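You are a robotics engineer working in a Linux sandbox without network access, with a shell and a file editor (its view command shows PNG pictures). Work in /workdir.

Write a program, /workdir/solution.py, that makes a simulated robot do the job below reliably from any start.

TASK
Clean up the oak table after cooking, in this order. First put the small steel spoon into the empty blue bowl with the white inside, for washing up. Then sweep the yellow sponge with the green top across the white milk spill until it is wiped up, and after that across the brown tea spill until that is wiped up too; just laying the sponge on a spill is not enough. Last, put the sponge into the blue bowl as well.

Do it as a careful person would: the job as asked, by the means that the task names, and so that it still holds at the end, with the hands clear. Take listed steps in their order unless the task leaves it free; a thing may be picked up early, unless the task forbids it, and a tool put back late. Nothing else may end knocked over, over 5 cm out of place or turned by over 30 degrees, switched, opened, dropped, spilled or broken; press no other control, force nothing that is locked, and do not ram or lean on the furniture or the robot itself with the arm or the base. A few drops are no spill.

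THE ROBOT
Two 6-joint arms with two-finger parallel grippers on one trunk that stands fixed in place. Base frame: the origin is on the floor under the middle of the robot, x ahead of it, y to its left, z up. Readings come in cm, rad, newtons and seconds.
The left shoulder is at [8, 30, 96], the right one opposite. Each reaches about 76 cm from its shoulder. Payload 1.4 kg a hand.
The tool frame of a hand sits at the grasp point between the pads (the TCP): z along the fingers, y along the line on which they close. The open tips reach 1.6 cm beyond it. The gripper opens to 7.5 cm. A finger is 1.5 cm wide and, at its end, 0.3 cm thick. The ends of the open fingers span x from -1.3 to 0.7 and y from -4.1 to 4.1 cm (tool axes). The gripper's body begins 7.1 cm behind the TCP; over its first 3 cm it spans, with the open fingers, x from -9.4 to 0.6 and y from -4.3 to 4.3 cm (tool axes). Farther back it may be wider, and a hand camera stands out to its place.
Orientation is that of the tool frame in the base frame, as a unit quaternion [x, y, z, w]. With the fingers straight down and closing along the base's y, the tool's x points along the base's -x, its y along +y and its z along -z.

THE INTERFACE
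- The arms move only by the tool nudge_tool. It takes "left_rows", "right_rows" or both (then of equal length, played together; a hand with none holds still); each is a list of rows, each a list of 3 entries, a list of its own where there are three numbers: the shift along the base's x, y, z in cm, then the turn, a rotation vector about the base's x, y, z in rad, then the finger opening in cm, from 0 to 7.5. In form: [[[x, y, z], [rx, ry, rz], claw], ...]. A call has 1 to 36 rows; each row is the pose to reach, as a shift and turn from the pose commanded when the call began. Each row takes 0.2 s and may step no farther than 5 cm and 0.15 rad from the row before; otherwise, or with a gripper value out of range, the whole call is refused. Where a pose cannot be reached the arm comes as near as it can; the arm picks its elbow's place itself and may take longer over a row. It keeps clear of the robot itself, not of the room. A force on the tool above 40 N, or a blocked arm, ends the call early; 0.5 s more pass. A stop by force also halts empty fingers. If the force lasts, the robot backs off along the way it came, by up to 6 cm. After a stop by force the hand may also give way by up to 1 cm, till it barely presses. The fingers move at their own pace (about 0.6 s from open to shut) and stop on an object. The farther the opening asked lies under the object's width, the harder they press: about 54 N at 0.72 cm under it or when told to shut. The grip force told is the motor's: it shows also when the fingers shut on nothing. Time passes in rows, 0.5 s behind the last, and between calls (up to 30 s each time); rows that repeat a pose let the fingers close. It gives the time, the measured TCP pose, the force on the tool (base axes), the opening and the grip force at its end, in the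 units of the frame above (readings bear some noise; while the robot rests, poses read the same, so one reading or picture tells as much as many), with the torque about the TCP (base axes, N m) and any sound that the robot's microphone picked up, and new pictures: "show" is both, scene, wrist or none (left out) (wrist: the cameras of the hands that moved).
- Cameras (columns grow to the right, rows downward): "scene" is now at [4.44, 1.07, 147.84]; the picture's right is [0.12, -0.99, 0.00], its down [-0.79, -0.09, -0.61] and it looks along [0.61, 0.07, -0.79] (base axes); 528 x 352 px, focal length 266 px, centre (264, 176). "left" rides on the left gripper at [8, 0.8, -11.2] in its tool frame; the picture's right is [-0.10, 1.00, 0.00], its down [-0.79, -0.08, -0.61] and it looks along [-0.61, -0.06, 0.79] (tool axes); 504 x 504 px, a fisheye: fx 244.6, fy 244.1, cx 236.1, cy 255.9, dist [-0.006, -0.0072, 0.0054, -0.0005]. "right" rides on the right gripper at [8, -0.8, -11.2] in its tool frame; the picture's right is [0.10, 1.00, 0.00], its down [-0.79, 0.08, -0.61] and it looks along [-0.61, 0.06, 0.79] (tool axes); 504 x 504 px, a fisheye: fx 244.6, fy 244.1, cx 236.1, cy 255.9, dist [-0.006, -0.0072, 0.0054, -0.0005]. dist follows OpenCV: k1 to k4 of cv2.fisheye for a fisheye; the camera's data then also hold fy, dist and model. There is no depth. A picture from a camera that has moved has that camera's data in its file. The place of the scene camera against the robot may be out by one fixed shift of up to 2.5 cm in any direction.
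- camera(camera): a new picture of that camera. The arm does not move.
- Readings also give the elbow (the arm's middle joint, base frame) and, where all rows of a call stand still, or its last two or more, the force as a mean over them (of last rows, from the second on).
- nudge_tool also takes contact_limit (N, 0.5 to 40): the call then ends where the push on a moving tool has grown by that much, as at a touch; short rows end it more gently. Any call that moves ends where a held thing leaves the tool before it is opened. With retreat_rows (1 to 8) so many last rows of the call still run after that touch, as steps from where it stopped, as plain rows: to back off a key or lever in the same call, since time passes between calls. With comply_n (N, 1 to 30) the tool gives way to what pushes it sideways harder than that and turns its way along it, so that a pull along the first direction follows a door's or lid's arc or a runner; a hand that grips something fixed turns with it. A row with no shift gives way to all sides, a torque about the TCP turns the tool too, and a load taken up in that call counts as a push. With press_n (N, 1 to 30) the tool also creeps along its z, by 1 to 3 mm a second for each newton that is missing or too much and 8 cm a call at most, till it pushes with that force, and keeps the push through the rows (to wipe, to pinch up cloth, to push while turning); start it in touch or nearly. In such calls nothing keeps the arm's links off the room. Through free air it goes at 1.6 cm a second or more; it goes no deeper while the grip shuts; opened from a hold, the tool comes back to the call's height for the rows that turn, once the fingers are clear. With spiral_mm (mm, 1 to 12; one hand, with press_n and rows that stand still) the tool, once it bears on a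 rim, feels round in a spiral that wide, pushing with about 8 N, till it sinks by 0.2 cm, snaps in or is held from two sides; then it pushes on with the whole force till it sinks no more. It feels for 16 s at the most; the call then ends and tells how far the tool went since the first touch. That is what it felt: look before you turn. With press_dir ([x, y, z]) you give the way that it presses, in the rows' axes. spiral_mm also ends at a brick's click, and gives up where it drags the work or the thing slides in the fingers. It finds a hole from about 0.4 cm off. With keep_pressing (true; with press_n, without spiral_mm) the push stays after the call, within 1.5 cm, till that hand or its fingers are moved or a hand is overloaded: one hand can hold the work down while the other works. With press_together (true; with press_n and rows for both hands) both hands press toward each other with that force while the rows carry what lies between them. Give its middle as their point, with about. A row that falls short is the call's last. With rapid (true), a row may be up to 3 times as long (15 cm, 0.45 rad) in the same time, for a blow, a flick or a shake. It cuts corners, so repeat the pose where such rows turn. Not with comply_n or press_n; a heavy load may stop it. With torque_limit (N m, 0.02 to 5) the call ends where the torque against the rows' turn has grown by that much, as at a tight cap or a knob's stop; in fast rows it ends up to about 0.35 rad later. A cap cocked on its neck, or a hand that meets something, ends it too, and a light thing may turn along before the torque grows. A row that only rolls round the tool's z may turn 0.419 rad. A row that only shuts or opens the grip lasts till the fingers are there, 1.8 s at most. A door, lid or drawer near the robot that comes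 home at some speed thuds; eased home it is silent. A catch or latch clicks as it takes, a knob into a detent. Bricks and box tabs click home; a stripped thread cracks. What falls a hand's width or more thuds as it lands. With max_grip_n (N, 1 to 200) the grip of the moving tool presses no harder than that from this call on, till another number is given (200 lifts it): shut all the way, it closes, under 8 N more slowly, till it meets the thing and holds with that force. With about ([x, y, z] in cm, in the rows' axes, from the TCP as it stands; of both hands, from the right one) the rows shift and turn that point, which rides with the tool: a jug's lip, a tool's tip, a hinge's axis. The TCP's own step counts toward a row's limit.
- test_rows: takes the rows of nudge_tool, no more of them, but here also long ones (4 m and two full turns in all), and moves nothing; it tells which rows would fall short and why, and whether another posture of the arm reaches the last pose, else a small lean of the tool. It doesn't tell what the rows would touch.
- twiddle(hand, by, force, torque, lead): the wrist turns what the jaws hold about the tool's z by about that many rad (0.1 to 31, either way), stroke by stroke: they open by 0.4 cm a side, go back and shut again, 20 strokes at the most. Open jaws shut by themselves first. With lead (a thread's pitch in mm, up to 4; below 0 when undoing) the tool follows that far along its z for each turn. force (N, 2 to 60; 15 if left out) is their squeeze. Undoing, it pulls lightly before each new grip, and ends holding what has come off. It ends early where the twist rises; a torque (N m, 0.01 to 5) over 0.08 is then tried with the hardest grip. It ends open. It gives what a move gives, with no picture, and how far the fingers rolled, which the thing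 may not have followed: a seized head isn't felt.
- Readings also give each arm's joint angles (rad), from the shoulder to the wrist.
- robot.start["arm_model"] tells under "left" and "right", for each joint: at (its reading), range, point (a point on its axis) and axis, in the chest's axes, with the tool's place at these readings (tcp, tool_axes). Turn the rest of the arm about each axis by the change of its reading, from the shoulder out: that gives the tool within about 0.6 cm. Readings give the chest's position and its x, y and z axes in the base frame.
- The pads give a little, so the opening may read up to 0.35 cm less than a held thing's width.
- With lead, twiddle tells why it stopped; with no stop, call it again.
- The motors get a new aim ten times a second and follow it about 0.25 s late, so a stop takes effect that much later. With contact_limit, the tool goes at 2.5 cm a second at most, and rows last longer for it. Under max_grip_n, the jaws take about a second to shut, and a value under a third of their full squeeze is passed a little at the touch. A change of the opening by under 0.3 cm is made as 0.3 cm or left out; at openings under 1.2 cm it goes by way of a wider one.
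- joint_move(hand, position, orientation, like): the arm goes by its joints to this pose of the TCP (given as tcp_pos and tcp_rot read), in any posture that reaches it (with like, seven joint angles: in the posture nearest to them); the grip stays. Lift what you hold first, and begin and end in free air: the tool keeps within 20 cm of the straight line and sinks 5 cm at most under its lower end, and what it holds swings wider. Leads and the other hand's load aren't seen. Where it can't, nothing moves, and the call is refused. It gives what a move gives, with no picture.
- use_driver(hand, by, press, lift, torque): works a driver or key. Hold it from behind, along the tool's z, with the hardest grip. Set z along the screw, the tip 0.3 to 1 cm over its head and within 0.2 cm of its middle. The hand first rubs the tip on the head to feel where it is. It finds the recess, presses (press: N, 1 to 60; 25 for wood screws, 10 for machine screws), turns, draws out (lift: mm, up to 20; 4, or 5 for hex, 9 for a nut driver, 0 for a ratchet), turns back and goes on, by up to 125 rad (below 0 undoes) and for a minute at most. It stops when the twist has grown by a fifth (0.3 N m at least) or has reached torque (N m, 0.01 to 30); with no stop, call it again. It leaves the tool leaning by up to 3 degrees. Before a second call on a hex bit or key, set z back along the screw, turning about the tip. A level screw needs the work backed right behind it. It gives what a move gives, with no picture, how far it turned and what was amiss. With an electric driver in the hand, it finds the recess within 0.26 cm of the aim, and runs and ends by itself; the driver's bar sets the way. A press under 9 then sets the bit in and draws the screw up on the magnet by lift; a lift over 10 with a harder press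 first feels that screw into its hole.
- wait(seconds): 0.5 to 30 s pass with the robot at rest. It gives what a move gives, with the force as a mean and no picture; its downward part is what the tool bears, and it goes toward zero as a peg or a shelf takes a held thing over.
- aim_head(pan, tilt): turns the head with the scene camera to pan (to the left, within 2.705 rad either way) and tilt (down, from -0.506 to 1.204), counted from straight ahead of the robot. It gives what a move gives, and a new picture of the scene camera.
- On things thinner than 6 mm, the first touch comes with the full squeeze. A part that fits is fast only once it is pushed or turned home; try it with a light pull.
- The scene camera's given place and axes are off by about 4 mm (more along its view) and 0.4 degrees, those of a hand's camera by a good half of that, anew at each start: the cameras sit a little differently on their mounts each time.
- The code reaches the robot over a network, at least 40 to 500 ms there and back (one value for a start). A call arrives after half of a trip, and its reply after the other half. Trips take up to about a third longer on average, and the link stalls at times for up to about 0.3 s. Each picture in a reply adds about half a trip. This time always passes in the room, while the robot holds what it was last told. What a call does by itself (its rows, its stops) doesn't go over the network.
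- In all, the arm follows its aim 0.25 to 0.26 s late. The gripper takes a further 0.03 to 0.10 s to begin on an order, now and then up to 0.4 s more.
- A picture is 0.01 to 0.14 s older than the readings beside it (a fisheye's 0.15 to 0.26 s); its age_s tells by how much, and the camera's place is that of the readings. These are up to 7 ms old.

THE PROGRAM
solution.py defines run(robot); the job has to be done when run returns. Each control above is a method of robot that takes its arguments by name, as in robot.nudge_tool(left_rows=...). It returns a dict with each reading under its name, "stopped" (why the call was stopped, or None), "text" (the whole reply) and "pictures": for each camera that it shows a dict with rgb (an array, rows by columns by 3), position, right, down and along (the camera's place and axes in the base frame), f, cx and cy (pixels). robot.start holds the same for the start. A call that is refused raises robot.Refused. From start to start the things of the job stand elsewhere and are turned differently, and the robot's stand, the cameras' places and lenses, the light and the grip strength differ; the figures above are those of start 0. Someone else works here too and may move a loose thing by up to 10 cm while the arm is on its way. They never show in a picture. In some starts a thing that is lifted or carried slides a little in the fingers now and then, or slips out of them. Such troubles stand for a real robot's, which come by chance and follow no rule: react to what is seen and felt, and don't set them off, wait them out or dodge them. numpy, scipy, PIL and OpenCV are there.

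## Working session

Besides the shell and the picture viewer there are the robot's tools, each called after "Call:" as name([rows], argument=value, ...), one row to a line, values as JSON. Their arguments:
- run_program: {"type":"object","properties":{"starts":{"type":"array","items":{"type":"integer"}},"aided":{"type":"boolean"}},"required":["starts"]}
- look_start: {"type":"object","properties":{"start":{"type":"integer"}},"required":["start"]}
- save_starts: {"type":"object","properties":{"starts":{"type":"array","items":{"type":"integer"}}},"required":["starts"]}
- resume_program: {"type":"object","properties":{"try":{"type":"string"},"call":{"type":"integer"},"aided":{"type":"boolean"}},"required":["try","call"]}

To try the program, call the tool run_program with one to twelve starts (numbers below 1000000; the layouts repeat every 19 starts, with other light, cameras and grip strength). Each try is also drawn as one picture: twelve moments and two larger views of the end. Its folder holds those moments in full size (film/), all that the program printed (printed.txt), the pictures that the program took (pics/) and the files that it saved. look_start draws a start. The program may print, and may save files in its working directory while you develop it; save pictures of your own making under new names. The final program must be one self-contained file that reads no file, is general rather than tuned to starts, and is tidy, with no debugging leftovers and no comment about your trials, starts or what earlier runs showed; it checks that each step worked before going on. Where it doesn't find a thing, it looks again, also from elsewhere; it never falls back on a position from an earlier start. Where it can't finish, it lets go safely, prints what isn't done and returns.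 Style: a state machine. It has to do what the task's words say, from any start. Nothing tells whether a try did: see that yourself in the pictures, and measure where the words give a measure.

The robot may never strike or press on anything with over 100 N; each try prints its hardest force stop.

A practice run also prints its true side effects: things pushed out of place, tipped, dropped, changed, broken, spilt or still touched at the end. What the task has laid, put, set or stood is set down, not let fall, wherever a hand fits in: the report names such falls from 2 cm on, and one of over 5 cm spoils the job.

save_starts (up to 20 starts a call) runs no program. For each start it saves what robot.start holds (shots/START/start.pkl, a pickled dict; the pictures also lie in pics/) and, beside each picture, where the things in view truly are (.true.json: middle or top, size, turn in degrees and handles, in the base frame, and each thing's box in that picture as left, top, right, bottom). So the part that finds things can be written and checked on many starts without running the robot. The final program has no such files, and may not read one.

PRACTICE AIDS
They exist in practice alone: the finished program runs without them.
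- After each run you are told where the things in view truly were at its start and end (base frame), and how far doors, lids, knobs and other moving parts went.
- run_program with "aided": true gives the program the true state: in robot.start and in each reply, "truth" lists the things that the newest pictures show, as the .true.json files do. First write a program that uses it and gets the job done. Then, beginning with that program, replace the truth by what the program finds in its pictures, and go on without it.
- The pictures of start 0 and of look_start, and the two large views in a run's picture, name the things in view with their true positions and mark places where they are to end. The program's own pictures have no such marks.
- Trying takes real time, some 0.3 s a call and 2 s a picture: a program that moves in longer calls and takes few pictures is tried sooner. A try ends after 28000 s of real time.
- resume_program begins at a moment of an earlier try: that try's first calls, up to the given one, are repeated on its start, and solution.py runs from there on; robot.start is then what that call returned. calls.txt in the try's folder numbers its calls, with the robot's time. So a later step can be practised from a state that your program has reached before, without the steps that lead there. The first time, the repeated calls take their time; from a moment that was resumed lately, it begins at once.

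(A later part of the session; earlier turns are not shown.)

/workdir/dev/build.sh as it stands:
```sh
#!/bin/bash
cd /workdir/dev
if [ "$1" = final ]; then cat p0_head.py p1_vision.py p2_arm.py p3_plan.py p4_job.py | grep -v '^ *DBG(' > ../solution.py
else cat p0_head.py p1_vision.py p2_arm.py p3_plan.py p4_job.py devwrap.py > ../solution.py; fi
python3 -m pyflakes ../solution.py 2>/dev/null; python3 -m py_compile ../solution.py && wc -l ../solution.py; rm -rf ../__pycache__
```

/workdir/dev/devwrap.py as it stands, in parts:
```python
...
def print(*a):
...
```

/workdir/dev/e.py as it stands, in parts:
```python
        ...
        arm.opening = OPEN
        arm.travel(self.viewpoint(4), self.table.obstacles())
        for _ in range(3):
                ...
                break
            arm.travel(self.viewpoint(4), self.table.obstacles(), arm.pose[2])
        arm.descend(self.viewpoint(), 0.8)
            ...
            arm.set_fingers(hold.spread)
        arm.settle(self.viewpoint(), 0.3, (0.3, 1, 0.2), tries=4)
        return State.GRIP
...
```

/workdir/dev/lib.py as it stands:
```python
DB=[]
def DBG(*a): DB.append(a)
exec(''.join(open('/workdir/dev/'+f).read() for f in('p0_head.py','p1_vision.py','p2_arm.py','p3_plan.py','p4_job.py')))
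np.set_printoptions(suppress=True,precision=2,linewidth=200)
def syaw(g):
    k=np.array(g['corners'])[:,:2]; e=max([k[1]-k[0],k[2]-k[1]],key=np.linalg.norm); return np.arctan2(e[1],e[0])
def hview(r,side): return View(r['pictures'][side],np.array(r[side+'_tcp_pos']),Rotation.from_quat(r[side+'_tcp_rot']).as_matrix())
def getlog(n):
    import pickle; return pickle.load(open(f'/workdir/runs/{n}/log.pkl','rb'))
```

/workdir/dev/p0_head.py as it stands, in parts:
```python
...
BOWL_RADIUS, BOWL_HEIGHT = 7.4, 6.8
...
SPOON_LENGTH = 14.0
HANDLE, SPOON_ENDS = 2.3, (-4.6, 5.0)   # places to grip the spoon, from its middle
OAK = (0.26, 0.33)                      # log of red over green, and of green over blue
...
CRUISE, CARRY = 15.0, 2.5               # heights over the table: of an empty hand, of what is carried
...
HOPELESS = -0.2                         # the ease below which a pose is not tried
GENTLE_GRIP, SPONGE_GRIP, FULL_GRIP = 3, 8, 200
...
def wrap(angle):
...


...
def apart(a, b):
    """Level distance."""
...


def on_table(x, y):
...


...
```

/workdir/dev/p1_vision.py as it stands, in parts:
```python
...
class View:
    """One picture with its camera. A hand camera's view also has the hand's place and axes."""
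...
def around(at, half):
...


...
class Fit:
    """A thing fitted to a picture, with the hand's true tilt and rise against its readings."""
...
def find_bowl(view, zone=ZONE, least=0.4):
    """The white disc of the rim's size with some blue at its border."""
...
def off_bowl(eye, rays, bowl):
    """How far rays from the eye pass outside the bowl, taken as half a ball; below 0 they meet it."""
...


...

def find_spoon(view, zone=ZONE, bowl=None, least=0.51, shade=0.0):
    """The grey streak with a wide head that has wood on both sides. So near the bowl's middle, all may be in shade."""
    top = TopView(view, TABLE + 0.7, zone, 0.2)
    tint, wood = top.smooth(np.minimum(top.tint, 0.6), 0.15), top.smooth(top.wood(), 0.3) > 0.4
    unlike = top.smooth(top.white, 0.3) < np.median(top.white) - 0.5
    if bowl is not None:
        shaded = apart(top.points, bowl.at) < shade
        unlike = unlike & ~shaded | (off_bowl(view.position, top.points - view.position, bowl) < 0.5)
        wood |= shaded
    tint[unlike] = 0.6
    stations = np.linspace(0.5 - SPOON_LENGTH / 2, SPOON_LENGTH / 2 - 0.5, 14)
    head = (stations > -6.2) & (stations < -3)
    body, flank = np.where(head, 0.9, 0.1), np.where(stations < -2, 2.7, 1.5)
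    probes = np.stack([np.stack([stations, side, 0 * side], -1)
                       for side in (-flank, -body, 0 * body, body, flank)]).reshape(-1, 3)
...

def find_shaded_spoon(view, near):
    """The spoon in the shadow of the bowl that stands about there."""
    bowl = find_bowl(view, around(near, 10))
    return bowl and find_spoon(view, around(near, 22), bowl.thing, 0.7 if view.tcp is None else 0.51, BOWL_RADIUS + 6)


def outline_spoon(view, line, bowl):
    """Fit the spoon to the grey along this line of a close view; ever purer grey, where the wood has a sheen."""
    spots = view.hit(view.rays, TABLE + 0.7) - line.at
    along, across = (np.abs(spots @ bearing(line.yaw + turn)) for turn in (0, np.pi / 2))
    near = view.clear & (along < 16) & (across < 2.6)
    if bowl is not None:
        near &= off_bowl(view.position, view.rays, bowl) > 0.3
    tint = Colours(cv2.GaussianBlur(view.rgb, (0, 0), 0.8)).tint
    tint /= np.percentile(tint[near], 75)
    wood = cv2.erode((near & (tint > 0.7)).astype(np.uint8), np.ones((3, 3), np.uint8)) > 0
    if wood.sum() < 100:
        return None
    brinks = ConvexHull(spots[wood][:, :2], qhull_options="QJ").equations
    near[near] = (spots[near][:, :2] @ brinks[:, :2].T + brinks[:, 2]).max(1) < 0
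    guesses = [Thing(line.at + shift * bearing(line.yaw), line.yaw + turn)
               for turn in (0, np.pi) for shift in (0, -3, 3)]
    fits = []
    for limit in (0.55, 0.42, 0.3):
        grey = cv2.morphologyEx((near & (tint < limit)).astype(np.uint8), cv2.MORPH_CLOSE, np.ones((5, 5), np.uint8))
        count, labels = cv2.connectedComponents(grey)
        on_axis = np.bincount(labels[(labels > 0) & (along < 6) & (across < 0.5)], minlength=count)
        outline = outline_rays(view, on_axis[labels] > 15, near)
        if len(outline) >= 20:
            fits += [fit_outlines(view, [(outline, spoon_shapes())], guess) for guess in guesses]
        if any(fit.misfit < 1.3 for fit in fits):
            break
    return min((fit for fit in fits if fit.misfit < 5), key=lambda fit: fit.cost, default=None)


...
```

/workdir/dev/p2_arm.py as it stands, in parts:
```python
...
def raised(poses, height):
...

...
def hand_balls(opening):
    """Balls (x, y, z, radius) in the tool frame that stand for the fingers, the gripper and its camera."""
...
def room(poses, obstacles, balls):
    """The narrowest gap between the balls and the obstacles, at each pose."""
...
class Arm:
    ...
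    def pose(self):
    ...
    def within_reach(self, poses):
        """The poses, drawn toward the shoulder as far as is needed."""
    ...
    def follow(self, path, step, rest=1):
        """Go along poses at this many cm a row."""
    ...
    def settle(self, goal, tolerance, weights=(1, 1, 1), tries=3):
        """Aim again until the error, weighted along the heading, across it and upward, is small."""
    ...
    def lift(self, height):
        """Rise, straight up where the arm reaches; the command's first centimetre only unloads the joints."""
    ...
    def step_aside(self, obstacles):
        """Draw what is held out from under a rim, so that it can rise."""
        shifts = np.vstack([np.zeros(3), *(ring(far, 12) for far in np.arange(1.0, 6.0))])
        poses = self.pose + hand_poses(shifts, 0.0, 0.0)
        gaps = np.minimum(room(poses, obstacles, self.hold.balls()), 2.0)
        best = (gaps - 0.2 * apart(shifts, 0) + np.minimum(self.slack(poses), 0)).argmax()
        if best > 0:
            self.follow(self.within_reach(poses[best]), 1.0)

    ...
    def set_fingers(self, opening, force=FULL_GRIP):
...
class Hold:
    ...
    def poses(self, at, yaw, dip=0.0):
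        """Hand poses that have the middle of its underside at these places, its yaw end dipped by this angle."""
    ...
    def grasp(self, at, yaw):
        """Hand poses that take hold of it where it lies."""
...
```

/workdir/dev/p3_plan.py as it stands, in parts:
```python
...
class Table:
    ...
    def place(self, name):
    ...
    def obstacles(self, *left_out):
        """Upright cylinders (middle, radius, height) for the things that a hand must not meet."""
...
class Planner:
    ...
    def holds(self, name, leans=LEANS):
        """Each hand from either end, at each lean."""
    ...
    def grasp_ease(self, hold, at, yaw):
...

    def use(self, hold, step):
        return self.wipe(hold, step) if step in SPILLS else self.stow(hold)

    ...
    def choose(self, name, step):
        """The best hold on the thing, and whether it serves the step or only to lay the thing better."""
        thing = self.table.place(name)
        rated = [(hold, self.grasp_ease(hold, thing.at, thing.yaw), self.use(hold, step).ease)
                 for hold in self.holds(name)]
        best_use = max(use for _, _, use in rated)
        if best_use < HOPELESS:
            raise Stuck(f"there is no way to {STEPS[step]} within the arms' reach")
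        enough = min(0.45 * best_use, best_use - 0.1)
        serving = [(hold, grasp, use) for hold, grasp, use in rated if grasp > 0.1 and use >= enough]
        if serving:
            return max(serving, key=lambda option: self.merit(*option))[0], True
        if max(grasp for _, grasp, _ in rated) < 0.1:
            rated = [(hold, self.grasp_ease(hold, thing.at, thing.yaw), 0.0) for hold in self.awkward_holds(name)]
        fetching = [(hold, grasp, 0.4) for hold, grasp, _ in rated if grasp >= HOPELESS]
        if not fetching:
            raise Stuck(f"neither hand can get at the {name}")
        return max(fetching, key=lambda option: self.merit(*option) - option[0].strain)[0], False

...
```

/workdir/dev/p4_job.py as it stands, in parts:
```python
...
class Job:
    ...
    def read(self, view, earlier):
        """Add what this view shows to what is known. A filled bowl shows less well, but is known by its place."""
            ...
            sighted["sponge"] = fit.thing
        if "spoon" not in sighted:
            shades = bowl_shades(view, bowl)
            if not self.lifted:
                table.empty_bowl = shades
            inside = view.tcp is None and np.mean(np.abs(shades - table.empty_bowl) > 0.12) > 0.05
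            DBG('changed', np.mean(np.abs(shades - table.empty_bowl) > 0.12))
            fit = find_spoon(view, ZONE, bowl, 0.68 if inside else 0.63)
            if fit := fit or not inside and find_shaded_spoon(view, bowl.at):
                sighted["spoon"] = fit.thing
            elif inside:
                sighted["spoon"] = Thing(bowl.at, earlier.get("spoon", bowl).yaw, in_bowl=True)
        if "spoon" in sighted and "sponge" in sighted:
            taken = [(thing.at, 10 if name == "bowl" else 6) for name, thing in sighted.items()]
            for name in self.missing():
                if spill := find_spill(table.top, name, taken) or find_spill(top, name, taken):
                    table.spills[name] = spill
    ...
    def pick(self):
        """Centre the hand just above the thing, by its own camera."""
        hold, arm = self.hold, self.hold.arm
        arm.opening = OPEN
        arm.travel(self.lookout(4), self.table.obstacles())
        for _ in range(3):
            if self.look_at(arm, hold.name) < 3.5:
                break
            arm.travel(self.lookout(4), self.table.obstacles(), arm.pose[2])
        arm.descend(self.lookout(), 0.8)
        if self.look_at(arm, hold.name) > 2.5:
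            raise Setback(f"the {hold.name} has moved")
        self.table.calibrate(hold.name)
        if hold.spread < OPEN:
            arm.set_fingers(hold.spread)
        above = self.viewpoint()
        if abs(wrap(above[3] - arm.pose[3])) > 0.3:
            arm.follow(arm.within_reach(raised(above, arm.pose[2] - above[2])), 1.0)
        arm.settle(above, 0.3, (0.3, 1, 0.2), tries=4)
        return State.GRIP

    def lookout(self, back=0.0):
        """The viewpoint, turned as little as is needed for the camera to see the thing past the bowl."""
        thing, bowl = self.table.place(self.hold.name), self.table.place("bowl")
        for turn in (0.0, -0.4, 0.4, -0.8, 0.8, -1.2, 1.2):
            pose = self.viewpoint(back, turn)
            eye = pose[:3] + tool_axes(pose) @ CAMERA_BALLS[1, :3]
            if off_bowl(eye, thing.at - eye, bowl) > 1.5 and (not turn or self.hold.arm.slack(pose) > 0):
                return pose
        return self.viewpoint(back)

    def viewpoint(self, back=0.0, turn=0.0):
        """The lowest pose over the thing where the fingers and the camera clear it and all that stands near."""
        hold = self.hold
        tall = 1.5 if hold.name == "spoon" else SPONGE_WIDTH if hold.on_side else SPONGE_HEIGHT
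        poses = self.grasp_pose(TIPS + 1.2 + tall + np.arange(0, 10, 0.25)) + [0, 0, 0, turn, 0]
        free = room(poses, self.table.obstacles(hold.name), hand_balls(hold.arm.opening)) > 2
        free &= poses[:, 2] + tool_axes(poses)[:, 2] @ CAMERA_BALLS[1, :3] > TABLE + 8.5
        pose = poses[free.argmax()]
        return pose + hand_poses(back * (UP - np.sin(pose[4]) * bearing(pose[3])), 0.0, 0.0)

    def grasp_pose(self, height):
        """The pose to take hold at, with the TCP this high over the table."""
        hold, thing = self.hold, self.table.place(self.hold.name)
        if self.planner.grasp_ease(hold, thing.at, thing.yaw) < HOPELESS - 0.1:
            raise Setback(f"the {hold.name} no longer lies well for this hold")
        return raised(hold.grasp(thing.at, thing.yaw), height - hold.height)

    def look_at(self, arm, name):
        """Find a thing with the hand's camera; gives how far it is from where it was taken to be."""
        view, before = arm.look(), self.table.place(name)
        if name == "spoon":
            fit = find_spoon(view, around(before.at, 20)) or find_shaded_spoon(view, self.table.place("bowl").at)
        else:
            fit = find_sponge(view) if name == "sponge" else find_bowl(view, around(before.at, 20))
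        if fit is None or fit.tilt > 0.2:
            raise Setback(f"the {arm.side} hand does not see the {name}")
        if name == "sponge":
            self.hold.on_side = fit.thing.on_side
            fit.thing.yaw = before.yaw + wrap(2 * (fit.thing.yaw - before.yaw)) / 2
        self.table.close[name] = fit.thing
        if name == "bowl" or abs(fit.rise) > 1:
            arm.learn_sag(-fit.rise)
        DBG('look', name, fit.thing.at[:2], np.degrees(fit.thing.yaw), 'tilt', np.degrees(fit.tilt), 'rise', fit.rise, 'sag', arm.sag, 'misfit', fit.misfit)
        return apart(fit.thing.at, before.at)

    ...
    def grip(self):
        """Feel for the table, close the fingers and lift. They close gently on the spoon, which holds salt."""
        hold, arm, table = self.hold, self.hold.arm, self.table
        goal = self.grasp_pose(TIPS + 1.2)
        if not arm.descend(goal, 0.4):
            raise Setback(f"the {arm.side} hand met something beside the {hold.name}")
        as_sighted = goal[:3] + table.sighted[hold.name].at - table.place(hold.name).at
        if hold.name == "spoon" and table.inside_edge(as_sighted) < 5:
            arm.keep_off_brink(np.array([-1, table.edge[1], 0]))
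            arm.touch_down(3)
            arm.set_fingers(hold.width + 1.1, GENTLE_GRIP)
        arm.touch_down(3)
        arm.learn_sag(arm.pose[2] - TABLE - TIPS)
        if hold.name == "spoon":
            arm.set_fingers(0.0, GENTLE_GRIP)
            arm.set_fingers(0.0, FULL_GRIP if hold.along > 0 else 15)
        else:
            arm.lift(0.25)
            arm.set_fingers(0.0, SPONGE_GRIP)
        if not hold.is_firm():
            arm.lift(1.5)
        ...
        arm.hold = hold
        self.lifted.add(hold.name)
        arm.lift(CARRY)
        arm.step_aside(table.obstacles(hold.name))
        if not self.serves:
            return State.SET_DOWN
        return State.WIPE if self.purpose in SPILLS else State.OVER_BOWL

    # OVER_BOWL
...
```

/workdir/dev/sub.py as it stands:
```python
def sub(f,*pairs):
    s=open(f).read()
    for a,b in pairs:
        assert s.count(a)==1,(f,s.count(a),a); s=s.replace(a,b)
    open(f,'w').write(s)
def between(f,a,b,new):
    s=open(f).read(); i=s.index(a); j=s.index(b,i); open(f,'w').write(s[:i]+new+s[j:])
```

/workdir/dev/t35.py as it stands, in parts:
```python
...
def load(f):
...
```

```bash
cd /workdir/dev; head -40 ../runs/039_start207/dev.txt | cut -c1-170; cd ../runs/039_start207/pics; ls *right.png; python3 -c "
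import cv2,numpy as np,glob
F=[f for f in sorted(glob.glob('*right.png')) if not f.startswith('000')][-8:][:3]
cv2.imwrite('/tmp/a.png',np.hstack([cv2.imread(f) for f in F]))"
```

```text
STATE survey call 0 None
  # bowl score 1.0 6.8
  # changed 0.0
  # spoon score 0.51
  # bowl score 1.0 6.8
  # spoon score 0.79
  # milk score 1.0 0.16
  # tea score 0.56 0.14
  seen bowl [ 47.9  -24.05] 1   err [-1.3   1.45] z88.4
  seen sponge [39.22  5.07] 166   err [-1.58  1.37] z86.6
  seen spoon [ 47.01 -17.06] 39   err [-0.89  1.04] z85.6
  spills {'milk': array([60.94, 14.33]), 'tea': array([64.97, -1.66])} left {'milk': [], 'tea': []} drift [0. 0.]
  hold spoon right turn 0.0 lean 0 along 2.3 skew 0.55 False
STATE pick call 1 spoon
    c2 t82.9 r n18 d[16.  18.  -3.4] -> [ 44.23 -26.96 100.59] h43 l6 F[2.9, -0.4, 2.1] j1.03 op7.5 g0.0  
    c3 t87.3 r n18 d[-4.   8.5 -1. ] -> [ 39.92 -18.67  99.69] h71 l-0 F[-4.1, -2.4, -1.4] j1.19 op7.5 g0.0  
  # spoon score 0.23
  # bowl score 0.82 6.8
  # spoon score 0.32
Setback: the right hand does not see the spoon.
STATE recover call 4 spoon
STATE survey call 4 spoon
    c5 t94.4 r n24 d[-11.9 -26.3   3.3] -> [ 28.33 -44.84 102.24] h-28 l16 F[1.5, 0.1, -1.6] j1.74 op7.5 g0.1  
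  # bowl score 1.0 6.8
  # changed 0.0
  # spoon score 0.51
  # bowl score 1.0 6.8
  # spoon score 0.78
  seen bowl [ 47.89 -24.05] -1   err [-1.31  1.45] z88.4
  seen sponge [39.2   5.07] 166   err [-1.6   1.37] z86.6
  seen spoon [ 47.   -17.05] 39   err [-0.9   1.05] z85.6
  spills {'milk': array([60.94, 14.33]), 'tea': array([64.97, -1.66])} left {'milk': [], 'tea': []} drift [0. 0.]
  hold spoon right turn 0.0 lean 17 along 5.0 skew 0.3 False
STATE pick call 6 spoon
    c7 t104.5 r n25 d[21.9 30.  -5.7] -> [ 50.21 -15.11  97.67] h55 l18 F[0.0, 0.3, 1.8] j0.85 op7.5 g0.1  
  # spoon score 0.24
  # bowl score 0.64 6.8
  # spoon score 0.27
Setback: the right hand does not see the spoon.
STATE recover call 8 spoon
044_right.png
050_right.png
057_right.png
063_right.png
069_right.png
073_right.png
080_right.png
084_right.png
```

View /tmp/a.png

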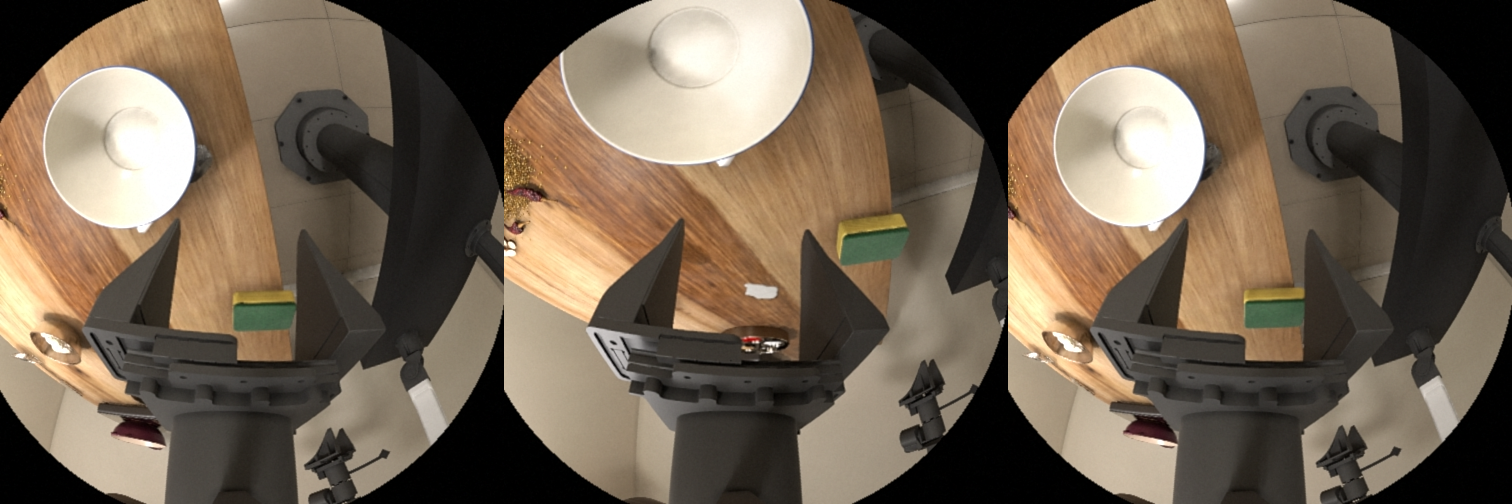

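```bash
cd /workdir/dev; python3 - <<'EOF'
exec(open('sub.py').read())
between('p1_vision.py','def find_shaded_spoon','def outline_spoon(','')
between('p4_job.py','    def lookout(','    def viewpoint(','')
sub('p1_vision.py',
('''least=0.51, shade=0.0):
    """The grey streak with a wide head that has wood on both sides. So near the bowl's middle, all may be in shade."""''',
'''least=0.51, in_shade=False):
    """The grey streak with a wide head that has wood on both sides; in the bowl's shade, both may be dark."""'''),
('''shaded = apart(top.points, bowl.at) < shade''','''shaded = in_shade & (apart(top.points, bowl.at) < BOWL_RADIUS + 6)'''))
sub('p4_job.py',
('''not inside and find_shaded_spoon(view, bowl.at):''','''not inside and find_spoon(view, around(bowl.at, 22), bowl, 0.7, in_shade=True):'''),
('self.lookout(4), self.table.obstacles())','self.viewpoint(4), self.table.obstacles())'),
('self.lookout(4), self.table.obstacles(), ','self.viewpoint(4), self.table.obstacles(), '),
('self.lookout()','self.viewpoint()'),
('''        above = self.viewpoint()
        if abs(wrap(above[3] - arm.pose[3])) > 0.3:
            arm.follow(arm.within_reach(raised(above, arm.pose[2] - above[2])), 1.0)
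        arm.settle(above, 0.3''','''        arm.settle(self.viewpoint(), 0.3'''),
('back=0.0, turn=0.0','back=0.0'),(' + [0, 0, 0, turn, 0]',''),
('''find_shaded_spoon(view, self.table.place("bowl").at)''','''self.spoon_by_bowl(view)'''),
('''    # GRIP
''','''    def spoon_by_bowl(self, view):
        """The spoon in the bowl's shade or, where the bowl hides it, as the survey saw it beside the bowl."""
        sighted, fit = self.table.sighted, find_bowl(view, around(self.table.place("bowl").at, 10))
        if fit is None:
            return None
        bowl = self.table.close["bowl"] = fit.thing
        spoon = replace(sighted["spoon"], at=bowl.at + sighted["spoon"].at - sighted["bowl"].at)
        if off_bowl(view.position, spoon.at - view.position, bowl) < 0.5:
            return replace(fit, thing=spoon)
        return find_spoon(view, around(spoon.at, 20), bowl, in_shade=True)

    # GRIP
'''))
sub('p3_plan.py',
('''    def use(self, hold, step):''','''    def approach_ease(self, hold):
        """The ease of taking the thing up from where it lies; hopeless if the way down to it is not free."""
        thing = self.table.place(hold.name)
        way = hold.arm.within_reach(raised(hold.grasp(thing.at, thing.yaw), np.arange(2, 9, 2)))
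        free = room(way, self.table.obstacles(hold.name), hand_balls(hold.spread)).min() > -0.3
        return self.grasp_ease(hold, thing.at, thing.yaw) if free else -1.0

    def use(self, hold, step):'''),
('''        thing = self.table.place(name)
        rated = [(hold, self.grasp_ease(hold, thing.at, thing.yaw), self.use(hold, step).ease)
                 for hold in self.holds(name)]
''','''        rated = [(hold, self.approach_ease(hold), self.use(hold, step).ease) for hold in self.holds(name)]
'''),
('''(hold, self.grasp_ease(hold, thing.at, thing.yaw), 0.0) for hold in self.awkward''','''(hold, self.approach_ease(hold), 0.0) for hold in self.awkward'''))
sub('p4_job.py',('self.planner.grasp_ease(hold, thing.at, thing.yaw) < HOPELESS - 0.1','self.planner.approach_ease(hold) < HOPELESS - 0.1'))
EOF
./build.sh; awk 'length>120 && !/DBG/' p?_*.py; python3 tp.py | cut -c1-170
```

```text
1449 ../solution.py
0 | spoon r t0 l20 g0.2 u1.0 | milk l t3 l45 g1.0 u1.0 len17 | tea l t3 l45 g1.0 u0.3 len16 | sponge l t3 l25 g1.0 u-0.3 RELOC  0.8
1 | spoon r t0 l15 g1.0 u1.0 | milk l t3 l25 g1.0 u1.0 len18 | tea l t3 l40 g1.0 u1.0 len18 | sponge r t0 l45 g0.4 u1.0  0.8
2 | spoon r t3 l30 g1.0 u1.0 | milk l t3 l45 g1.0 u1.0 len17 | tea l t3 l45 g1.0 u0.3 len16 | sponge l t3 l25 g1.0 u-0.5 RELOC  0.8
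3 | spoon r t0 l20 g0.8 u1.0 | milk l t3 l35 g1.0 u1.0 len18 | tea r t3 l45 g1.0 u1.0 len18 | sponge r t3 l45 g1.0 u1.0  0.8
4 | spoon r t3 l25 g1.0 u1.0 | milk l t3 l30 g1.0 u1.0 len16 | tea l t3 l45 g1.0 u1.0 len18 | sponge l t3 l25 g1.0 u-0.2 RELOC  0.8
5 | spoon r t3 l40 g1.0 u1.0 | milk l t3 l35 g1.0 u1.0 len18 | tea r t0 l40 g1.0 u1.0 len18 | sponge r t0 l45 g1.0 u0.9  0.8
6 | spoon r t3 l35 g1.0 u1.0 | milk l t3 l45 g1.0 u1.0 len17 | tea l t3 l25 g1.0 u-0.9 RELOC len4 | sponge l t3 l25 g1.0 u-0.7 RELOC  0.8
7 | spoon r t3 l25 g1.0 u1.0 | milk l t3 l25 g1.0 u1.0 len18 | tea l t3 l40 g1.0 u0.8 len13 | sponge r t3 l30 g1.0 u0.9  0.8
9 | spoon r t3 l25 g1.0 u1.0 | milk l t3 l25 g1.0 u1.0 len18 | tea l t3 l35 g1.0 u1.0 len18 | sponge r t3 l45 g1.0 u0.9  0.8
10 | spoon r t3 l25 g1.0 u1.0 | milk l t3 l25 g1.0 u1.0 len18 | tea l t3 l35 g1.0 u1.0 len18 | sponge r t3 l45 g1.0 u0.9  0.8
11 | spoon r t3 l25 g1.0 u1.0 | milk l t3 l30 g1.0 u0.9 len15 | tea l t3 l45 g1.0 u1.0 len18 | sponge r t3 l45 g0.4 u0.9  0.8
12 | spoon r t3 l25 g1.0 u1.0 | milk l t3 l25 g1.0 u1.0 len18 | tea r t0 l30 g1.0 u1.0 len18 | sponge r t0 l30 g1.0 u0.9  0.7
13 | spoon r t3 l25 g1.0 u1.0 | milk l t3 l30 g1.0 u1.0 len16 | tea l t3 l45 g1.0 u1.0 len18 | sponge l t3 l25 g1.0 u-0.2 RELOC  0.7
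14 | spoon r t3 l25 g1.0 u1.0 | milk l t3 l25 g1.0 u1.0 len18 | tea l t3 l40 g1.0 u1.0 len18 | sponge l t3 l25 g1.0 u-0.5 RELOC  0.6
15 | spoon r t3 l40 g1.0 u1.0 | milk l t3 l35 g1.0 u1.0 len18 | tea l t3 l45 g1.0 u0.9 len18 | sponge l t3 l25 g1.0 u-0.5 RELOC  0.7
16 | spoon r t0 l15 g1.0 u1.0 | milk l t3 l45 g1.0 u1.0 len17 | tea l t3 l45 g1.0 u0.3 len16 | sponge l t3 l25 g1.0 u-0.4 RELOC  0.7
17 | spoon r t0 l45 g0.7 u-0.1 RELOC | milk l t3 l45 g1.0 u1.0 len17 | tea r t3 l45 g1.0 u0.4 len14 | sponge r t3 l25 g1.0 u1.0  0.7
18 | spoon r t0 l15 g1.0 u1.0 | milk r t3 l45 g1.0 u0.9 len15 | tea r t3 l40 g1.0 u1.0 len18 | sponge r t3 l25 g1.0 u1.0  0.7
```

Call:
resume_program(try="037_start207", call=28, aided=true)

```text
start 207: the program ran to its end; ended at 194 s after 41 calls; force stops 0; side effects: sponge was laid on the spill, not wiped over it; picture: runs/040_start207/film.png
truly, at the start (base frame, cm): steel spice spoon middle [62.1, -11.0, 85.6], turned -2.0 degrees; cereal bowl middle [49.2, -25.5, 88.4], turned -9.0 degrees; sponge middle [40.8, 3.7, 86.6]; salt cup middle [70.6, 40.2, 86.8], turned -90.0 degrees; red chilli powder cup middle [74.0, 33.3, 86.8], turned -90.0 degrees; round steel masala box middle [76.1, 39.3, 86.7], turned -90.0 degrees; turmeric cup middle [74.8, 46.1, 86.8], turned -90.0 degrees; coriander powder cup middle [80.7, 34.6, 86.8], turned -90.0 degrees; dry mango powder cup middle [80.6, 42.0, 86.8], turned -90.0 degrees
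truly, at the end (base frame, cm): steel spice spoon middle [48.5, -18.6, 85.6], turned 37.0 degrees; cereal bowl middle [49.2, -25.5, 88.4], turned -9.0 degrees; sponge middle [40.8, 3.7, 86.6]
[c4] Setback: the spoon no longer lies well for this hold.
[c21] Setback: the right hand missed the spoon.
[c41] Stopped, since the spoon cannot be found. Not done: put the spoon into the bowl; wipe up the milk; wipe up the tea; put the sponge into the bowl.
```

```bash
cd /workdir/dev; grep -v "milk\|tea" ../runs/040_start207/dev.txt | head -75 | cut -c1-150; cd ../runs/040_start207/pics; ls *right.png *scene.png | tr '\n' ' '; python3 -c "
import cv2,numpy as np,glob
F=[f for f in sorted(glob.glob('*right.png')) if not f.startswith('000')][:3]
S=[f for f in sorted(glob.glob('*scene.png')) if not f.startswith('000')][2]
a=cv2.resize(cv2.imread(S)[100:226,230:356],None,fx=4,fy=4,interpolation=cv2.INTER_CUBIC)
cv2.imwrite('/tmp/a.png',np.hstack([cv2.imread(f) for f in F]+[a]))"
```

```text
STATE survey call 0 None
  # bowl score 1.0 6.8
  # changed 0.0
  # spoon score 0.51
  # spoon score 0.77
  seen bowl [ 47.89 -24.05] -1   err [-1.31  1.45] z88.4
  seen sponge [39.19  5.06] 166   err [-1.61  1.36] z86.6
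  seen spoon [ 46.78 -17.1 ] 38   err [-1.12  1.  ] z85.6
  hold spoon right turn 0.0 lean 0 along 2.3 skew 0.55 False
STATE pick call 1 spoon
    c2 t84.0 r n19 d[15.7 18.5 -3.4] -> [ 44.01 -26.52 100.08] h44 l5 F[-1.7, -0.4, -0.6] j1.05 op7.5 g0.0  
    c3 t88.5 r n18 d[-3.7  8.  -0.5] -> [ 39.93 -18.56 100.17] h69 l0 F[-3.9, -2.3, -1.4] j1.17 op7.5 g0.0  
  # spoon score 0.19
  # bowl score 0.87 6.8
  # look spoon [ 48.2  -18.19] 38.0 tilt 1.74 rise -0.14 sag 0.0 misfit 0.18
  look c4 spoon moved 1.8 err [ 0.3  -0.09] z85.6
Setback: the spoon no longer lies well for this hold.
STATE recover call 4 spoon
STATE survey call 4 spoon
    c5 t95.6 r n25 d[-11.9 -26.4   2.8] -> [ 28.26 -44.85 102.38] h-27 l16 F[1.1, 0.6, -1.8] j1.73 op7.5 g0.1  
  # bowl score 1.0 6.8
  # changed 0.0
  # spoon score 0.53
  # spoon score 0.77
  seen bowl [ 47.9  -24.05] 6   err [-1.3   1.45] z88.4
  seen sponge [39.22  5.07] 166   err [-1.58  1.37] z86.6
  seen spoon [ 46.79 -17.11] 38   err [-1.11  0.99] z85.6
  hold spoon right turn 0.0 lean 17 along 5.0 skew 0.3 False
STATE pick call 6 spoon
    c7 t105.7 r n24 d[21.8 29.9 -5.8] -> [ 49.99 -15.27  96.84] h54 l17 F[-0.2, -0.6, -0.1] j0.89 op7.5 g0.0  
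  # spoon score 0.26
  # bowl score 0.65 6.8
  # look spoon [ 48.13 -18.05] 38.0 tilt 1.4 rise -0.22 sag 0.0 misfit 0.41
  look c8 spoon moved 1.6 err [0.23 0.05] z85.6
    c9 t108.6 r n4 d[ 2.1  0.3 -1.4] -> [ 52.09 -14.71  95.92] h55 l18 F[-8.1, -2.2, -2.7] j0.72 op7.5 g0.1  
    c10 t110.0 r n2 d[-0.  -0.3 -1.9] -> [ 51.89 -14.91  93.33] h56 l16 F[10.1, 2.7, 2.2] j0.81 op7.5 g0.1  
    c11 t111.1 r n1 d[ 0.2 -0.1 -0.8] -> [ 52.06 -15.02  92.02] h55 l17 F[10.3, 3.6, 2.3] j0.90 op7.5 g0.1  
  # spoon score 0.13
  # bowl score 0.46 8.0
  # look spoon [ 48.36 -18.47] 38.0 tilt 2.0 rise -0.45 sag 0.0 misfit 0.6
  look c12 spoon moved 0.5 err [ 0.46 -0.37] z85.6
    c13 t114.5 r n5 d[0 0 0] -> [ 52.06 -15.03  92.02] h55 l17 F[2.5, 1.9, -0.3] j0.90 op4.5 g0.0  
    c14 t115.7 r n2 d[ 0.2 -0.4  0.5] -> [ 52.2  -15.29  92.35] h55 l17 F[0.8, 1.3, -2.7] j0.90 op4.5 g0.0  
STATE grip call 14 spoon
    c15 t117.0 r n2 d[ 0.1 -0.1 -1.5] -> [ 52.33 -15.36  91.28] h55 l17 F[6.5, 2.0, 1.7] j0.96 op4.5 g0.0  
    c16 t118.2 r n2 d[-0. -0. -2.] -> [ 52.33 -15.41  89.26] h55 l17 F[11.0, 2.7, 1.4] j1.04 op4.5 g0.1  
    c17 t119.4 r n2 d[-0.   0.  -1.5] -> [ 52.26 -15.5   87.89] h55 l17 F[-3.8, -0.2, -1.9] j1.09 op4.5 g0.1  
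    c18 t122.0 r n8 P d[0 0 0] -> [ 52.4 -15.5  87. ] h55 l18 F[6.2, 1.8, 4.6] j1.13 op4.5 g0.0  
    c19 t127.1 r n12 d[0 0 0] -> [ 52.55 -15.52  87.04] h55 l18 F[0.1, 0.0, 2.7] j1.14 op1.56 g3.7  
    c20 t128.1 r n5 d[0 0 0] -> [ 52.64 -15.55  87.76] h55 l19 F[-0.6, 0.4, 1.9] j1.16 op0.0 g38.8 stopped in row 2 (right hand): the held thing left 
    c21 t129.5 r n3 d[0.  0.  2.2] -> [ 52.49 -15.56  89.47] h55 l19 F[-2.8, 0.1, -1.8] j1.09 op0.0 g39.5  
Setback: the right hand missed the spoon.
STATE recover call 21 spoon
    c22 t131.8 r n5 d[0 0 0] -> [ 52.58 -15.55  89.65] h55 l19 F[1.9, 0.6, 0.4] j1.08 op4.47 g0.0  
    c23 t134.0 r n7 d[0. 0. 6.] -> [ 52.6  -15.52  96.26] h55 l19 F[-6.7, -1.2, -2.5] j0.74 op4.47 g0.2  
STATE survey call 23 spoon
    c24 t140.9 r n30 d[-24.6 -29.5   7.1] -> [ 28.02 -45.09 102.68] h-28 l16 F[-0.9, 1.5, -2.5] j1.72 op4.47 g0.0  
  # bowl score 1.0 6.8
  # changed 0.0
  # spoon score 0.5
  # spoon score 0.68
  # changed 0.0
  # spoon score 0.5
  # spoon score 0.66
  # changed 0.0
  # spoon score 0.5
  # spoon score 0.69
  # changed 0.0
  # spoon score 0.51
  # spoon score 0.68
  # changed 0.0
  # spoon score 0.5
  # spoon score 0.66
    c30 t161.5 l n13 d[ 10.1 -30.    4. ] -> [ 37.79  15.25 107.22] h-25 l20 F[-5.9, 1.8, -5.1] j1.22 op7.5 g0.2  
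  # changed 0.0
040_scene.png 044_right.png 047_scene.png 050_right.png 054_right.png 071_scene.png 072_scene.png 073_scene.png 074_scene.png 075_scene.png 086_right.png 089_right.png 
```

View /tmp/a.png

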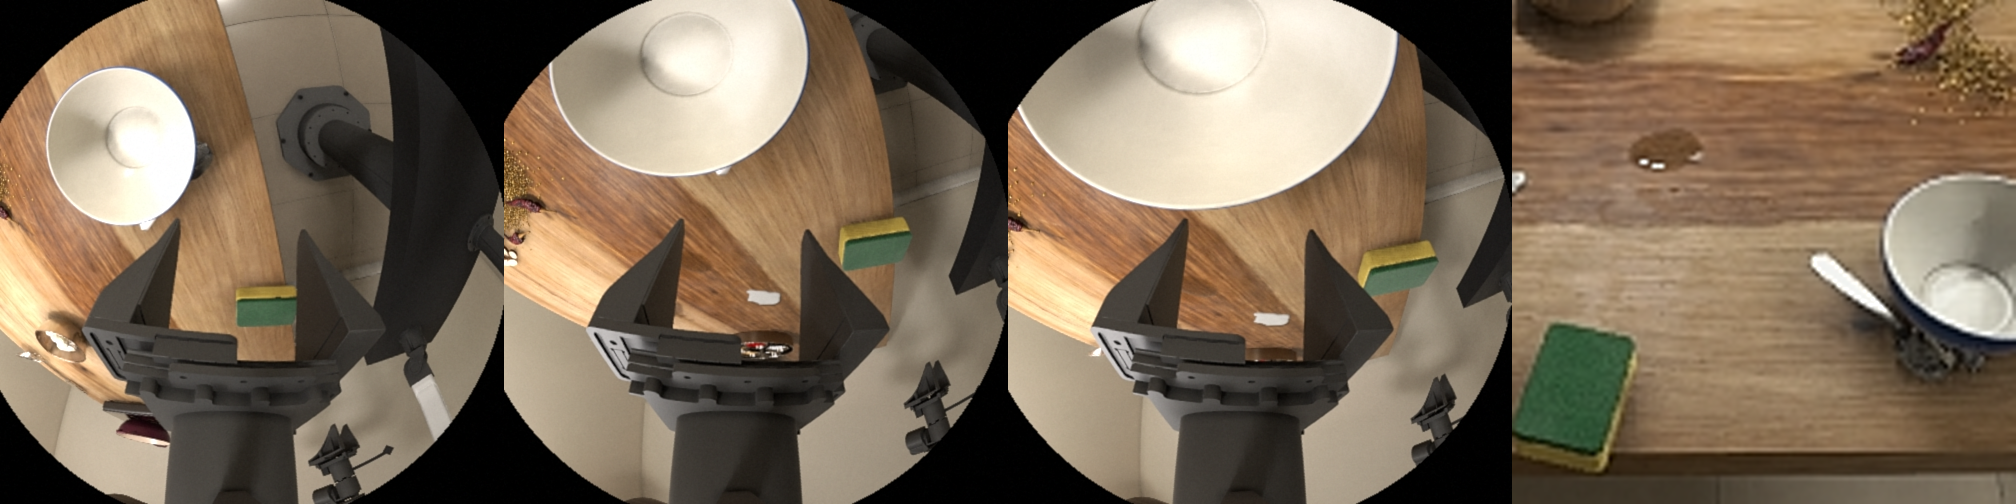

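```bash
cd /workdir/dev; python3 - <<'EOF'
exec(open('sub.py').read())
sub('p4_job.py',
('''            arm.set_fingers(0.0, GENTLE_GRIP)
            arm.set_fingers(0.0, FULL_GRIP if hold.along > 0 else 15)
        else:
''','''            arm.set_fingers(0.0, GENTLE_GRIP)
        else:
'''),
('''        arm.lift(CARRY)
        arm.step_aside(table.obstacles(hold.name))
''','''        arm.step_aside(table.obstacles(hold.name))
        if hold.name == "spoon":
            arm.set_fingers(0.0, FULL_GRIP if hold.along > 0 else 15)
        arm.lift(CARRY)
'''),
('bowl, 0.7, in_shade','bowl, 0.6, in_shade'))
sub('p2_arm.py',
('''Draw what is held out from under a rim, so that it can rise.''','''Draw what is held along the table and out from under a rim, so that it can rise.'''),
('''self.follow(self.within_reach(poses[best]), 1.0)''','''self.follow(self.within_reach(raised(poses[best], 0.5)), 1.0)'''))
EOF
./build.sh; cat > t61.py <<'EOF'
from lib import *
import pickle,sys
out=[]
for n,k,cam,p,tcp,tool,sp,b,inb in pickle.load(open('/tmp/spoonset.pkl','rb')):
    at=on_table(*sp['centre'][:2]); B=on_table(*b['centre'][:2])
    if cam!='scene' or inb or apart(at,B)<26: continue
    v=View(p); f=find_bowl(v,around(B,13)); DB.clear(); s=find_spoon(v,around(f.thing.at,17),f.thing,0.0,True)
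    if apart(s.thing.at,at)>8: out.append([a[1] for a in DB if a[0]=='spoon score'][0])
print(np.sort(out))
EOF
python3 t61.py
```

```text
1450 ../solution.py
[0.16 0.17 0.18 0.19 0.19 0.2  0.2  0.22 0.23 0.24 0.27 0.27 0.27 0.28 0.29 0.39 0.42 0.44 0.44 0.45 0.46 0.46 0.52 0.54 0.56]
```

Call:
resume_program(try="037_start207", call=28, aided=true)

```text
start 207: the program ran to its end; ended at 188 s after 44 calls; force stops 0; side effects: sponge was laid on the spill, not wiped over it; picture: runs/041_start207/film.png
truly, at the start (base frame, cm): steel spice spoon middle [62.1, -11.0, 85.6], turned -2.0 degrees; cereal bowl middle [49.2, -25.5, 88.4], turned -9.0 degrees; sponge middle [40.8, 3.7, 86.6]; salt cup middle [70.6, 40.2, 86.8], turned -90.0 degrees; red chilli powder cup middle [74.0, 33.3, 86.8], turned -90.0 degrees; round steel masala box middle [76.1, 39.3, 86.7], turned -90.0 degrees; turmeric cup middle [74.8, 46.1, 86.8], turned -90.0 degrees; coriander powder cup middle [80.7, 34.6, 86.8], turned -90.0 degrees; dry mango powder cup middle [80.6, 42.0, 86.8], turned -90.0 degrees
truly, at the end (base frame, cm): steel spice spoon middle [46.7, -20.1, 85.6], turned 39.0 degrees; cereal bowl middle [49.2, -25.5, 88.4], turned -9.0 degrees; sponge middle [40.8, 3.7, 86.6]
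[c4] Setback: the spoon no longer lies well for this hold.
[c20] Setback: the right hand missed the spoon.
[c39] Setback: the right hand missed the spoon.
[c44] Stopped, since neither hand can get at the spoon. Not done: put the spoon into the bowl; wipe up the milk; wipe up the tea; put the sponge into the bowl.
```

```bash
cd /workdir/dev; grep -v "milk\|tea\|score\|changed" ../runs/041_start207/dev.txt | sed -n 14,80p | cut -c1-150; cd ../runs/041_start207/pics; python3 -c "
import cv2,numpy as np,glob
S=[f for f in sorted(glob.glob('*scene.png')) if not f.startswith('000')]
cv2.imwrite('/tmp/a.png',np.hstack([cv2.resize(cv2.imread(s)[120:220,270:370],None,fx=4,fy=4,interpolation=cv2.INTER_CUBIC) for s in S[-4:]]))"
```

```text
    c5 t93.7 r n23 d[-11.9 -26.4   2.8] -> [ 28.4  -44.69 102.2 ] h-27 l16 F[1.2, 0.5, -2.1] j1.74 op7.5 g0.1  
  seen bowl [ 47.9  -24.05] 6   err [-1.3   1.45] z88.4
  seen sponge [39.21  5.07] 166   err [-1.59  1.37] z86.6
  seen spoon [ 46.79 -17.11] 38   err [-1.11  0.99] z85.6
  hold spoon right turn 0.0 lean 17 along 5.0 skew 0.3 False
STATE pick call 6 spoon
    c7 t103.1 r n24 d[21.7 29.7 -5.7] -> [ 50.05 -15.45  96.87] h54 l17 F[4.8, 0.8, 2.2] j0.89 op7.5 g0.0  
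  # look spoon [ 48.2  -18.01] 38.0 tilt 1.2 rise -0.19 sag 0.0 misfit 0.42
  look c8 spoon moved 1.7 err [0.3  0.09] z85.6
    c9 t105.8 r n4 d[ 2.1  0.5 -1.4] -> [ 52.12 -14.82  95.98] h55 l18 F[-10.8, -3.4, -3.8] j0.74 op7.5 g0.1  
    c10 t107.2 r n2 d[ 0.  -0.1 -2. ] -> [ 52.07 -14.9   93.83] h55 l17 F[4.4, 1.0, 0.8] j0.79 op7.5 g0.1  
    c11 t108.5 r n2 d[ 0.1 -0.  -1.3] -> [ 52.12 -14.84  92.1 ] h56 l16 F[10.2, 3.0, 2.7] j0.86 op7.5 g0.1  
  # look spoon [ 48.76 -16.49] 38.0 tilt 10.37 rise 1.7 sag -1.2 misfit 1.04
  look c12 spoon moved 1.6 err [0.86 1.61] z85.6
    c13 t112.0 r n5 d[0 0 0] -> [ 52.04 -14.89  91.82] h56 l16 F[6.1, 2.1, 1.3] j0.87 op4.5 g0.0  
    c14 t113.5 r n3 d[ 0.7  1.5 -0.5] -> [ 52.91 -13.39  92.26] h56 l19 F[5.4, 1.9, 2.3] j0.86 op4.5 g0.1  
STATE grip call 14 spoon
    c15 t114.7 r n2 d[-0.2 -0.  -1.9] -> [ 52.71 -13.45  90.55] h55 l17 F[-5.9, -3.3, -0.9] j0.89 op4.5 g0.0  
    c16 t116.3 r n3 d[-0.   0.  -2.1] -> [ 52.69 -13.38  88.4 ] h55 l17 F[-10.3, -4.1, -1.8] j0.97 op4.5 g0.0  
    c17 t117.6 r n2 d[ 0.  -0.  -1.8] -> [ 52.76 -13.35  87.02] h55 l17 F[-1.9, -2.0, 2.0] j1.02 op4.5 g0.1  
    c18 t120.0 r n8 P d[0 0 0] -> [ 52.78 -13.36  87.  ] h55 l17 F[5.1, 1.1, 4.7] j1.02 op4.5 g0.1  
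    c19 t125.8 r n12 d[0 0 0] -> [ 53.3  -13.45  86.92] h55 l18 F[-3.7, -1.5, 1.6] j1.04 op0.0 g0.2  
    c20 t127.2 r n3 d[0.  0.  2.2] -> [ 52.71 -13.58  88.23] h55 l17 F[-8.3, -2.9, -2.3] j0.99 op0.0 g0.0  
Setback: the right hand missed the spoon.
STATE recover call 20 spoon
    c21 t129.3 r n5 d[0 0 0] -> [ 52.71 -13.48  88.16] h55 l17 F[-0.7, 0.2, 0.9] j0.99 op4.53 g0.1  
    c22 t131.7 r n8 d[-0.5 -0.2  6. ] -> [ 52.17 -13.7   93.85] h55 l17 F[-2.8, -0.7, -0.2] j0.73 op4.53 g0.1  
STATE survey call 22 spoon
    c23 t136.2 r n18 d[-1.8 -6.7  6.6] -> [ 50.29 -20.11 100.13] h44 l17 F[10.1, 3.1, 4.7] j0.72 op4.53 g0.1  
    c24 t140.5 r n17 d[-22.3 -24.9   3.3] -> [ 28.   -45.05 103.31] h-28 l16 F[1.2, -0.4, -2.2] j1.70 op4.53 g0.1  
  seen bowl [ 47.9  -24.05] 1   err [-1.3   1.45] z88.4
  seen sponge [39.23  5.07] 166   err [-1.57  1.37] z86.6
  seen spoon [ 46.23 -17.58] 40   err [-1.07  1.02] z85.6
  hold spoon right turn 0.0 lean 17 along 5.0 skew 0.55 False
STATE pick call 25 spoon
    c26 t152.2 r n33 d[22.7 29.9 -6.8] -> [ 50.71 -15.58  97.43] h70 l18 F[0.5, -0.1, 1.1] j0.76 op7.5 g0.1  
  # look spoon [ 47.51 -18.11] 40.0 tilt 3.17 rise 0.2 sag 0.0 misfit 0.58
  look c27 spoon moved 1.3 err [0.21 0.49] z85.6
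    c28 t154.7 r n3 d[ 0.4  0.6 -1.6] -> [ 51.19 -14.95  95.95] h71 l17 F[1.7, 0.6, 2.8] j0.72 op7.5 g0.1  
    c29 t155.9 r n2 d[ 0.1  0.1 -1.8] -> [ 51.41 -14.95  94.07] h72 l17 F[-4.0, -1.3, 0.6] j0.79 op7.5 g0.0  
    c30 t157.2 r n2 d[-0.1  0.1 -1.5] -> [ 51.2  -14.87  91.36] h72 l16 F[10.0, 2.2, 2.4] j0.92 op7.5 g0.0  
  # look spoon [ 47.84 -17.82] 40.0 tilt 4.93 rise 0.61 sag 0.0 misfit 0.52
  look c31 spoon moved 0.4 err [0.54 0.78] z85.6
    c32 t160.4 r n5 d[0 0 0] -> [ 51.13 -14.89  91.39] h72 l16 F[7.2, 1.1, 1.0] j0.93 op4.5 g0.1  
    c33 t161.6 r n2 d[0.5 0.3 1.2] -> [ 51.68 -14.61  92.68] h72 l18 F[-2.8, -0.6, -2.2] j0.88 op4.5 g0.0  
STATE grip call 33 spoon
    c34 t162.8 r n2 d[-0.   0.  -1.6] -> [ 51.7  -14.55  91.47] h72 l17 F[4.6, 0.8, 1.7] j0.92 op4.5 g0.0  
    c35 t164.2 r n3 d[-0.  -0.1 -2. ] -> [ 51.71 -14.52  89.48] h71 l17 F[4.6, 1.3, 0.9] j1.00 op4.5 g0.0  
    c36 t165.5 r n2 d[-0.  -0.1 -1.7] -> [ 51.66 -14.54  87.86] h71 l17 F[5.5, 1.3, 1.6] j1.06 op4.5 g0.1  
    c37 t167.9 r n8 P d[0 0 0] -> [ 51.68 -14.54  86.98] h71 l18 F[3.7, 0.2, 3.2] j1.10 op4.5 g0.0  
    c38 t172.0 r n12 d[0 0 0] -> [ 52.22 -14.54  86.96] h71 l18 F[-1.3, -0.7, -0.4] j1.12 op0.0 g9.4 stopped in row 6 (right hand): the held thing lef
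    c39 t173.4 r n3 d[0.  0.  2.2] -> [ 52.16 -14.51  88.64] h71 l18 F[-2.9, -1.8, -0.8] j1.05 op0.0 g8.4  
Setback: the right hand missed the spoon.
STATE recover call 39 spoon
    c40 t175.5 r n5 d[0 0 0] -> [ 52.15 -14.49  88.67] h71 l18 F[-0.2, -1.0, -0.6] j1.05 op4.47 g0.1  
    c41 t177.7 r n7 d[-0.2 -0.1  6. ] -> [ 51.89 -14.66  95.34] h71 l18 F[-6.1, -1.4, -3.0] j0.73 op4.47 g0.0  
STATE survey call 41 spoon
    c42 t182.3 r n18 d[-1.4 -6.7  5. ] -> [ 50.41 -20.98  99.95] h58 l18 F[-9.8, -1.4, -5.1] j0.71 op4.47 g0.0  
    c43 t186.7 r n18 d[-22.4 -24.    3.4] -> [ 28.36 -45.05 103.29] h-29 l17 F[0.2, 1.8, -3.6] j1.70 op4.47 g0.1  
STATE recover call 44 spoon
```

View /tmp/a.png

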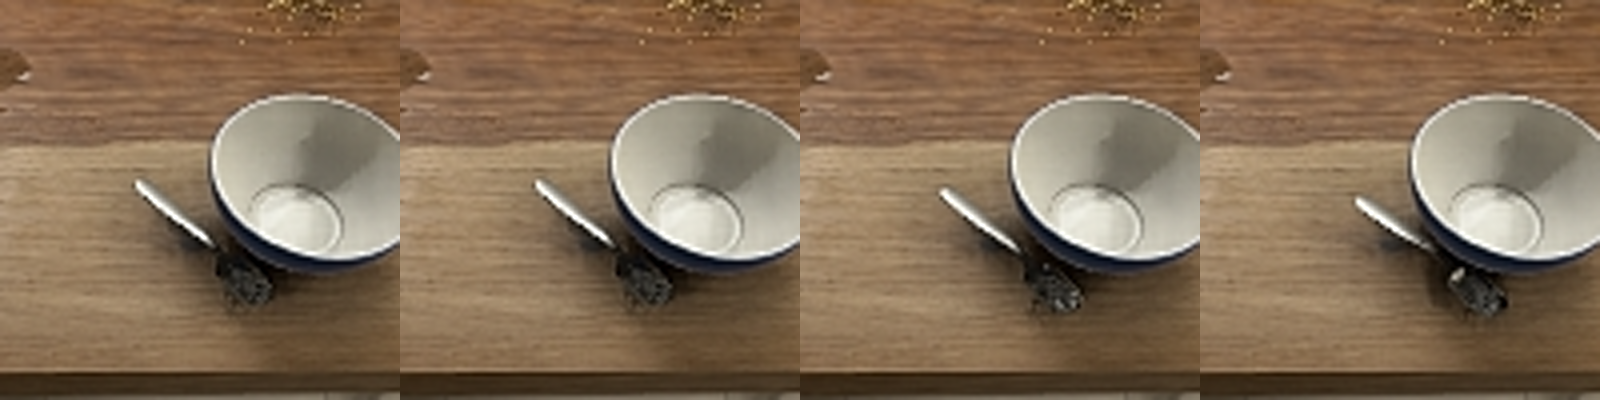

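```bash
cd /workdir/dev; python3 - <<'EOF'
exec(open('sub.py').read())
between('p4_job.py','        sighted, fit = self.table.sighted, find_bowl','    # GRIP','''        sighted, close = self.table.sighted, self.table.close
        if "bowl" not in close:
            fit = find_bowl(view, around(self.table.place("bowl").at, 10), 0.55)
            if fit is None:
                return None
            close["bowl"] = fit.thing
        spoon = replace(sighted["spoon"], at=close["bowl"].at + sighted["spoon"].at - sighted["bowl"].at)
        if off_bowl(view.position, spoon.at - view.position, close["bowl"]) < 0.5:
            return Fit(spoon)
        return find_spoon(view, around(spoon.at, 20), close["bowl"], in_shade=True)

''')
sub('p0_head.py',('(-4.6, 5.0)','(-4.6, 4.6)'))
EOF
./build.sh
```

```text
1452 ../solution.py
```

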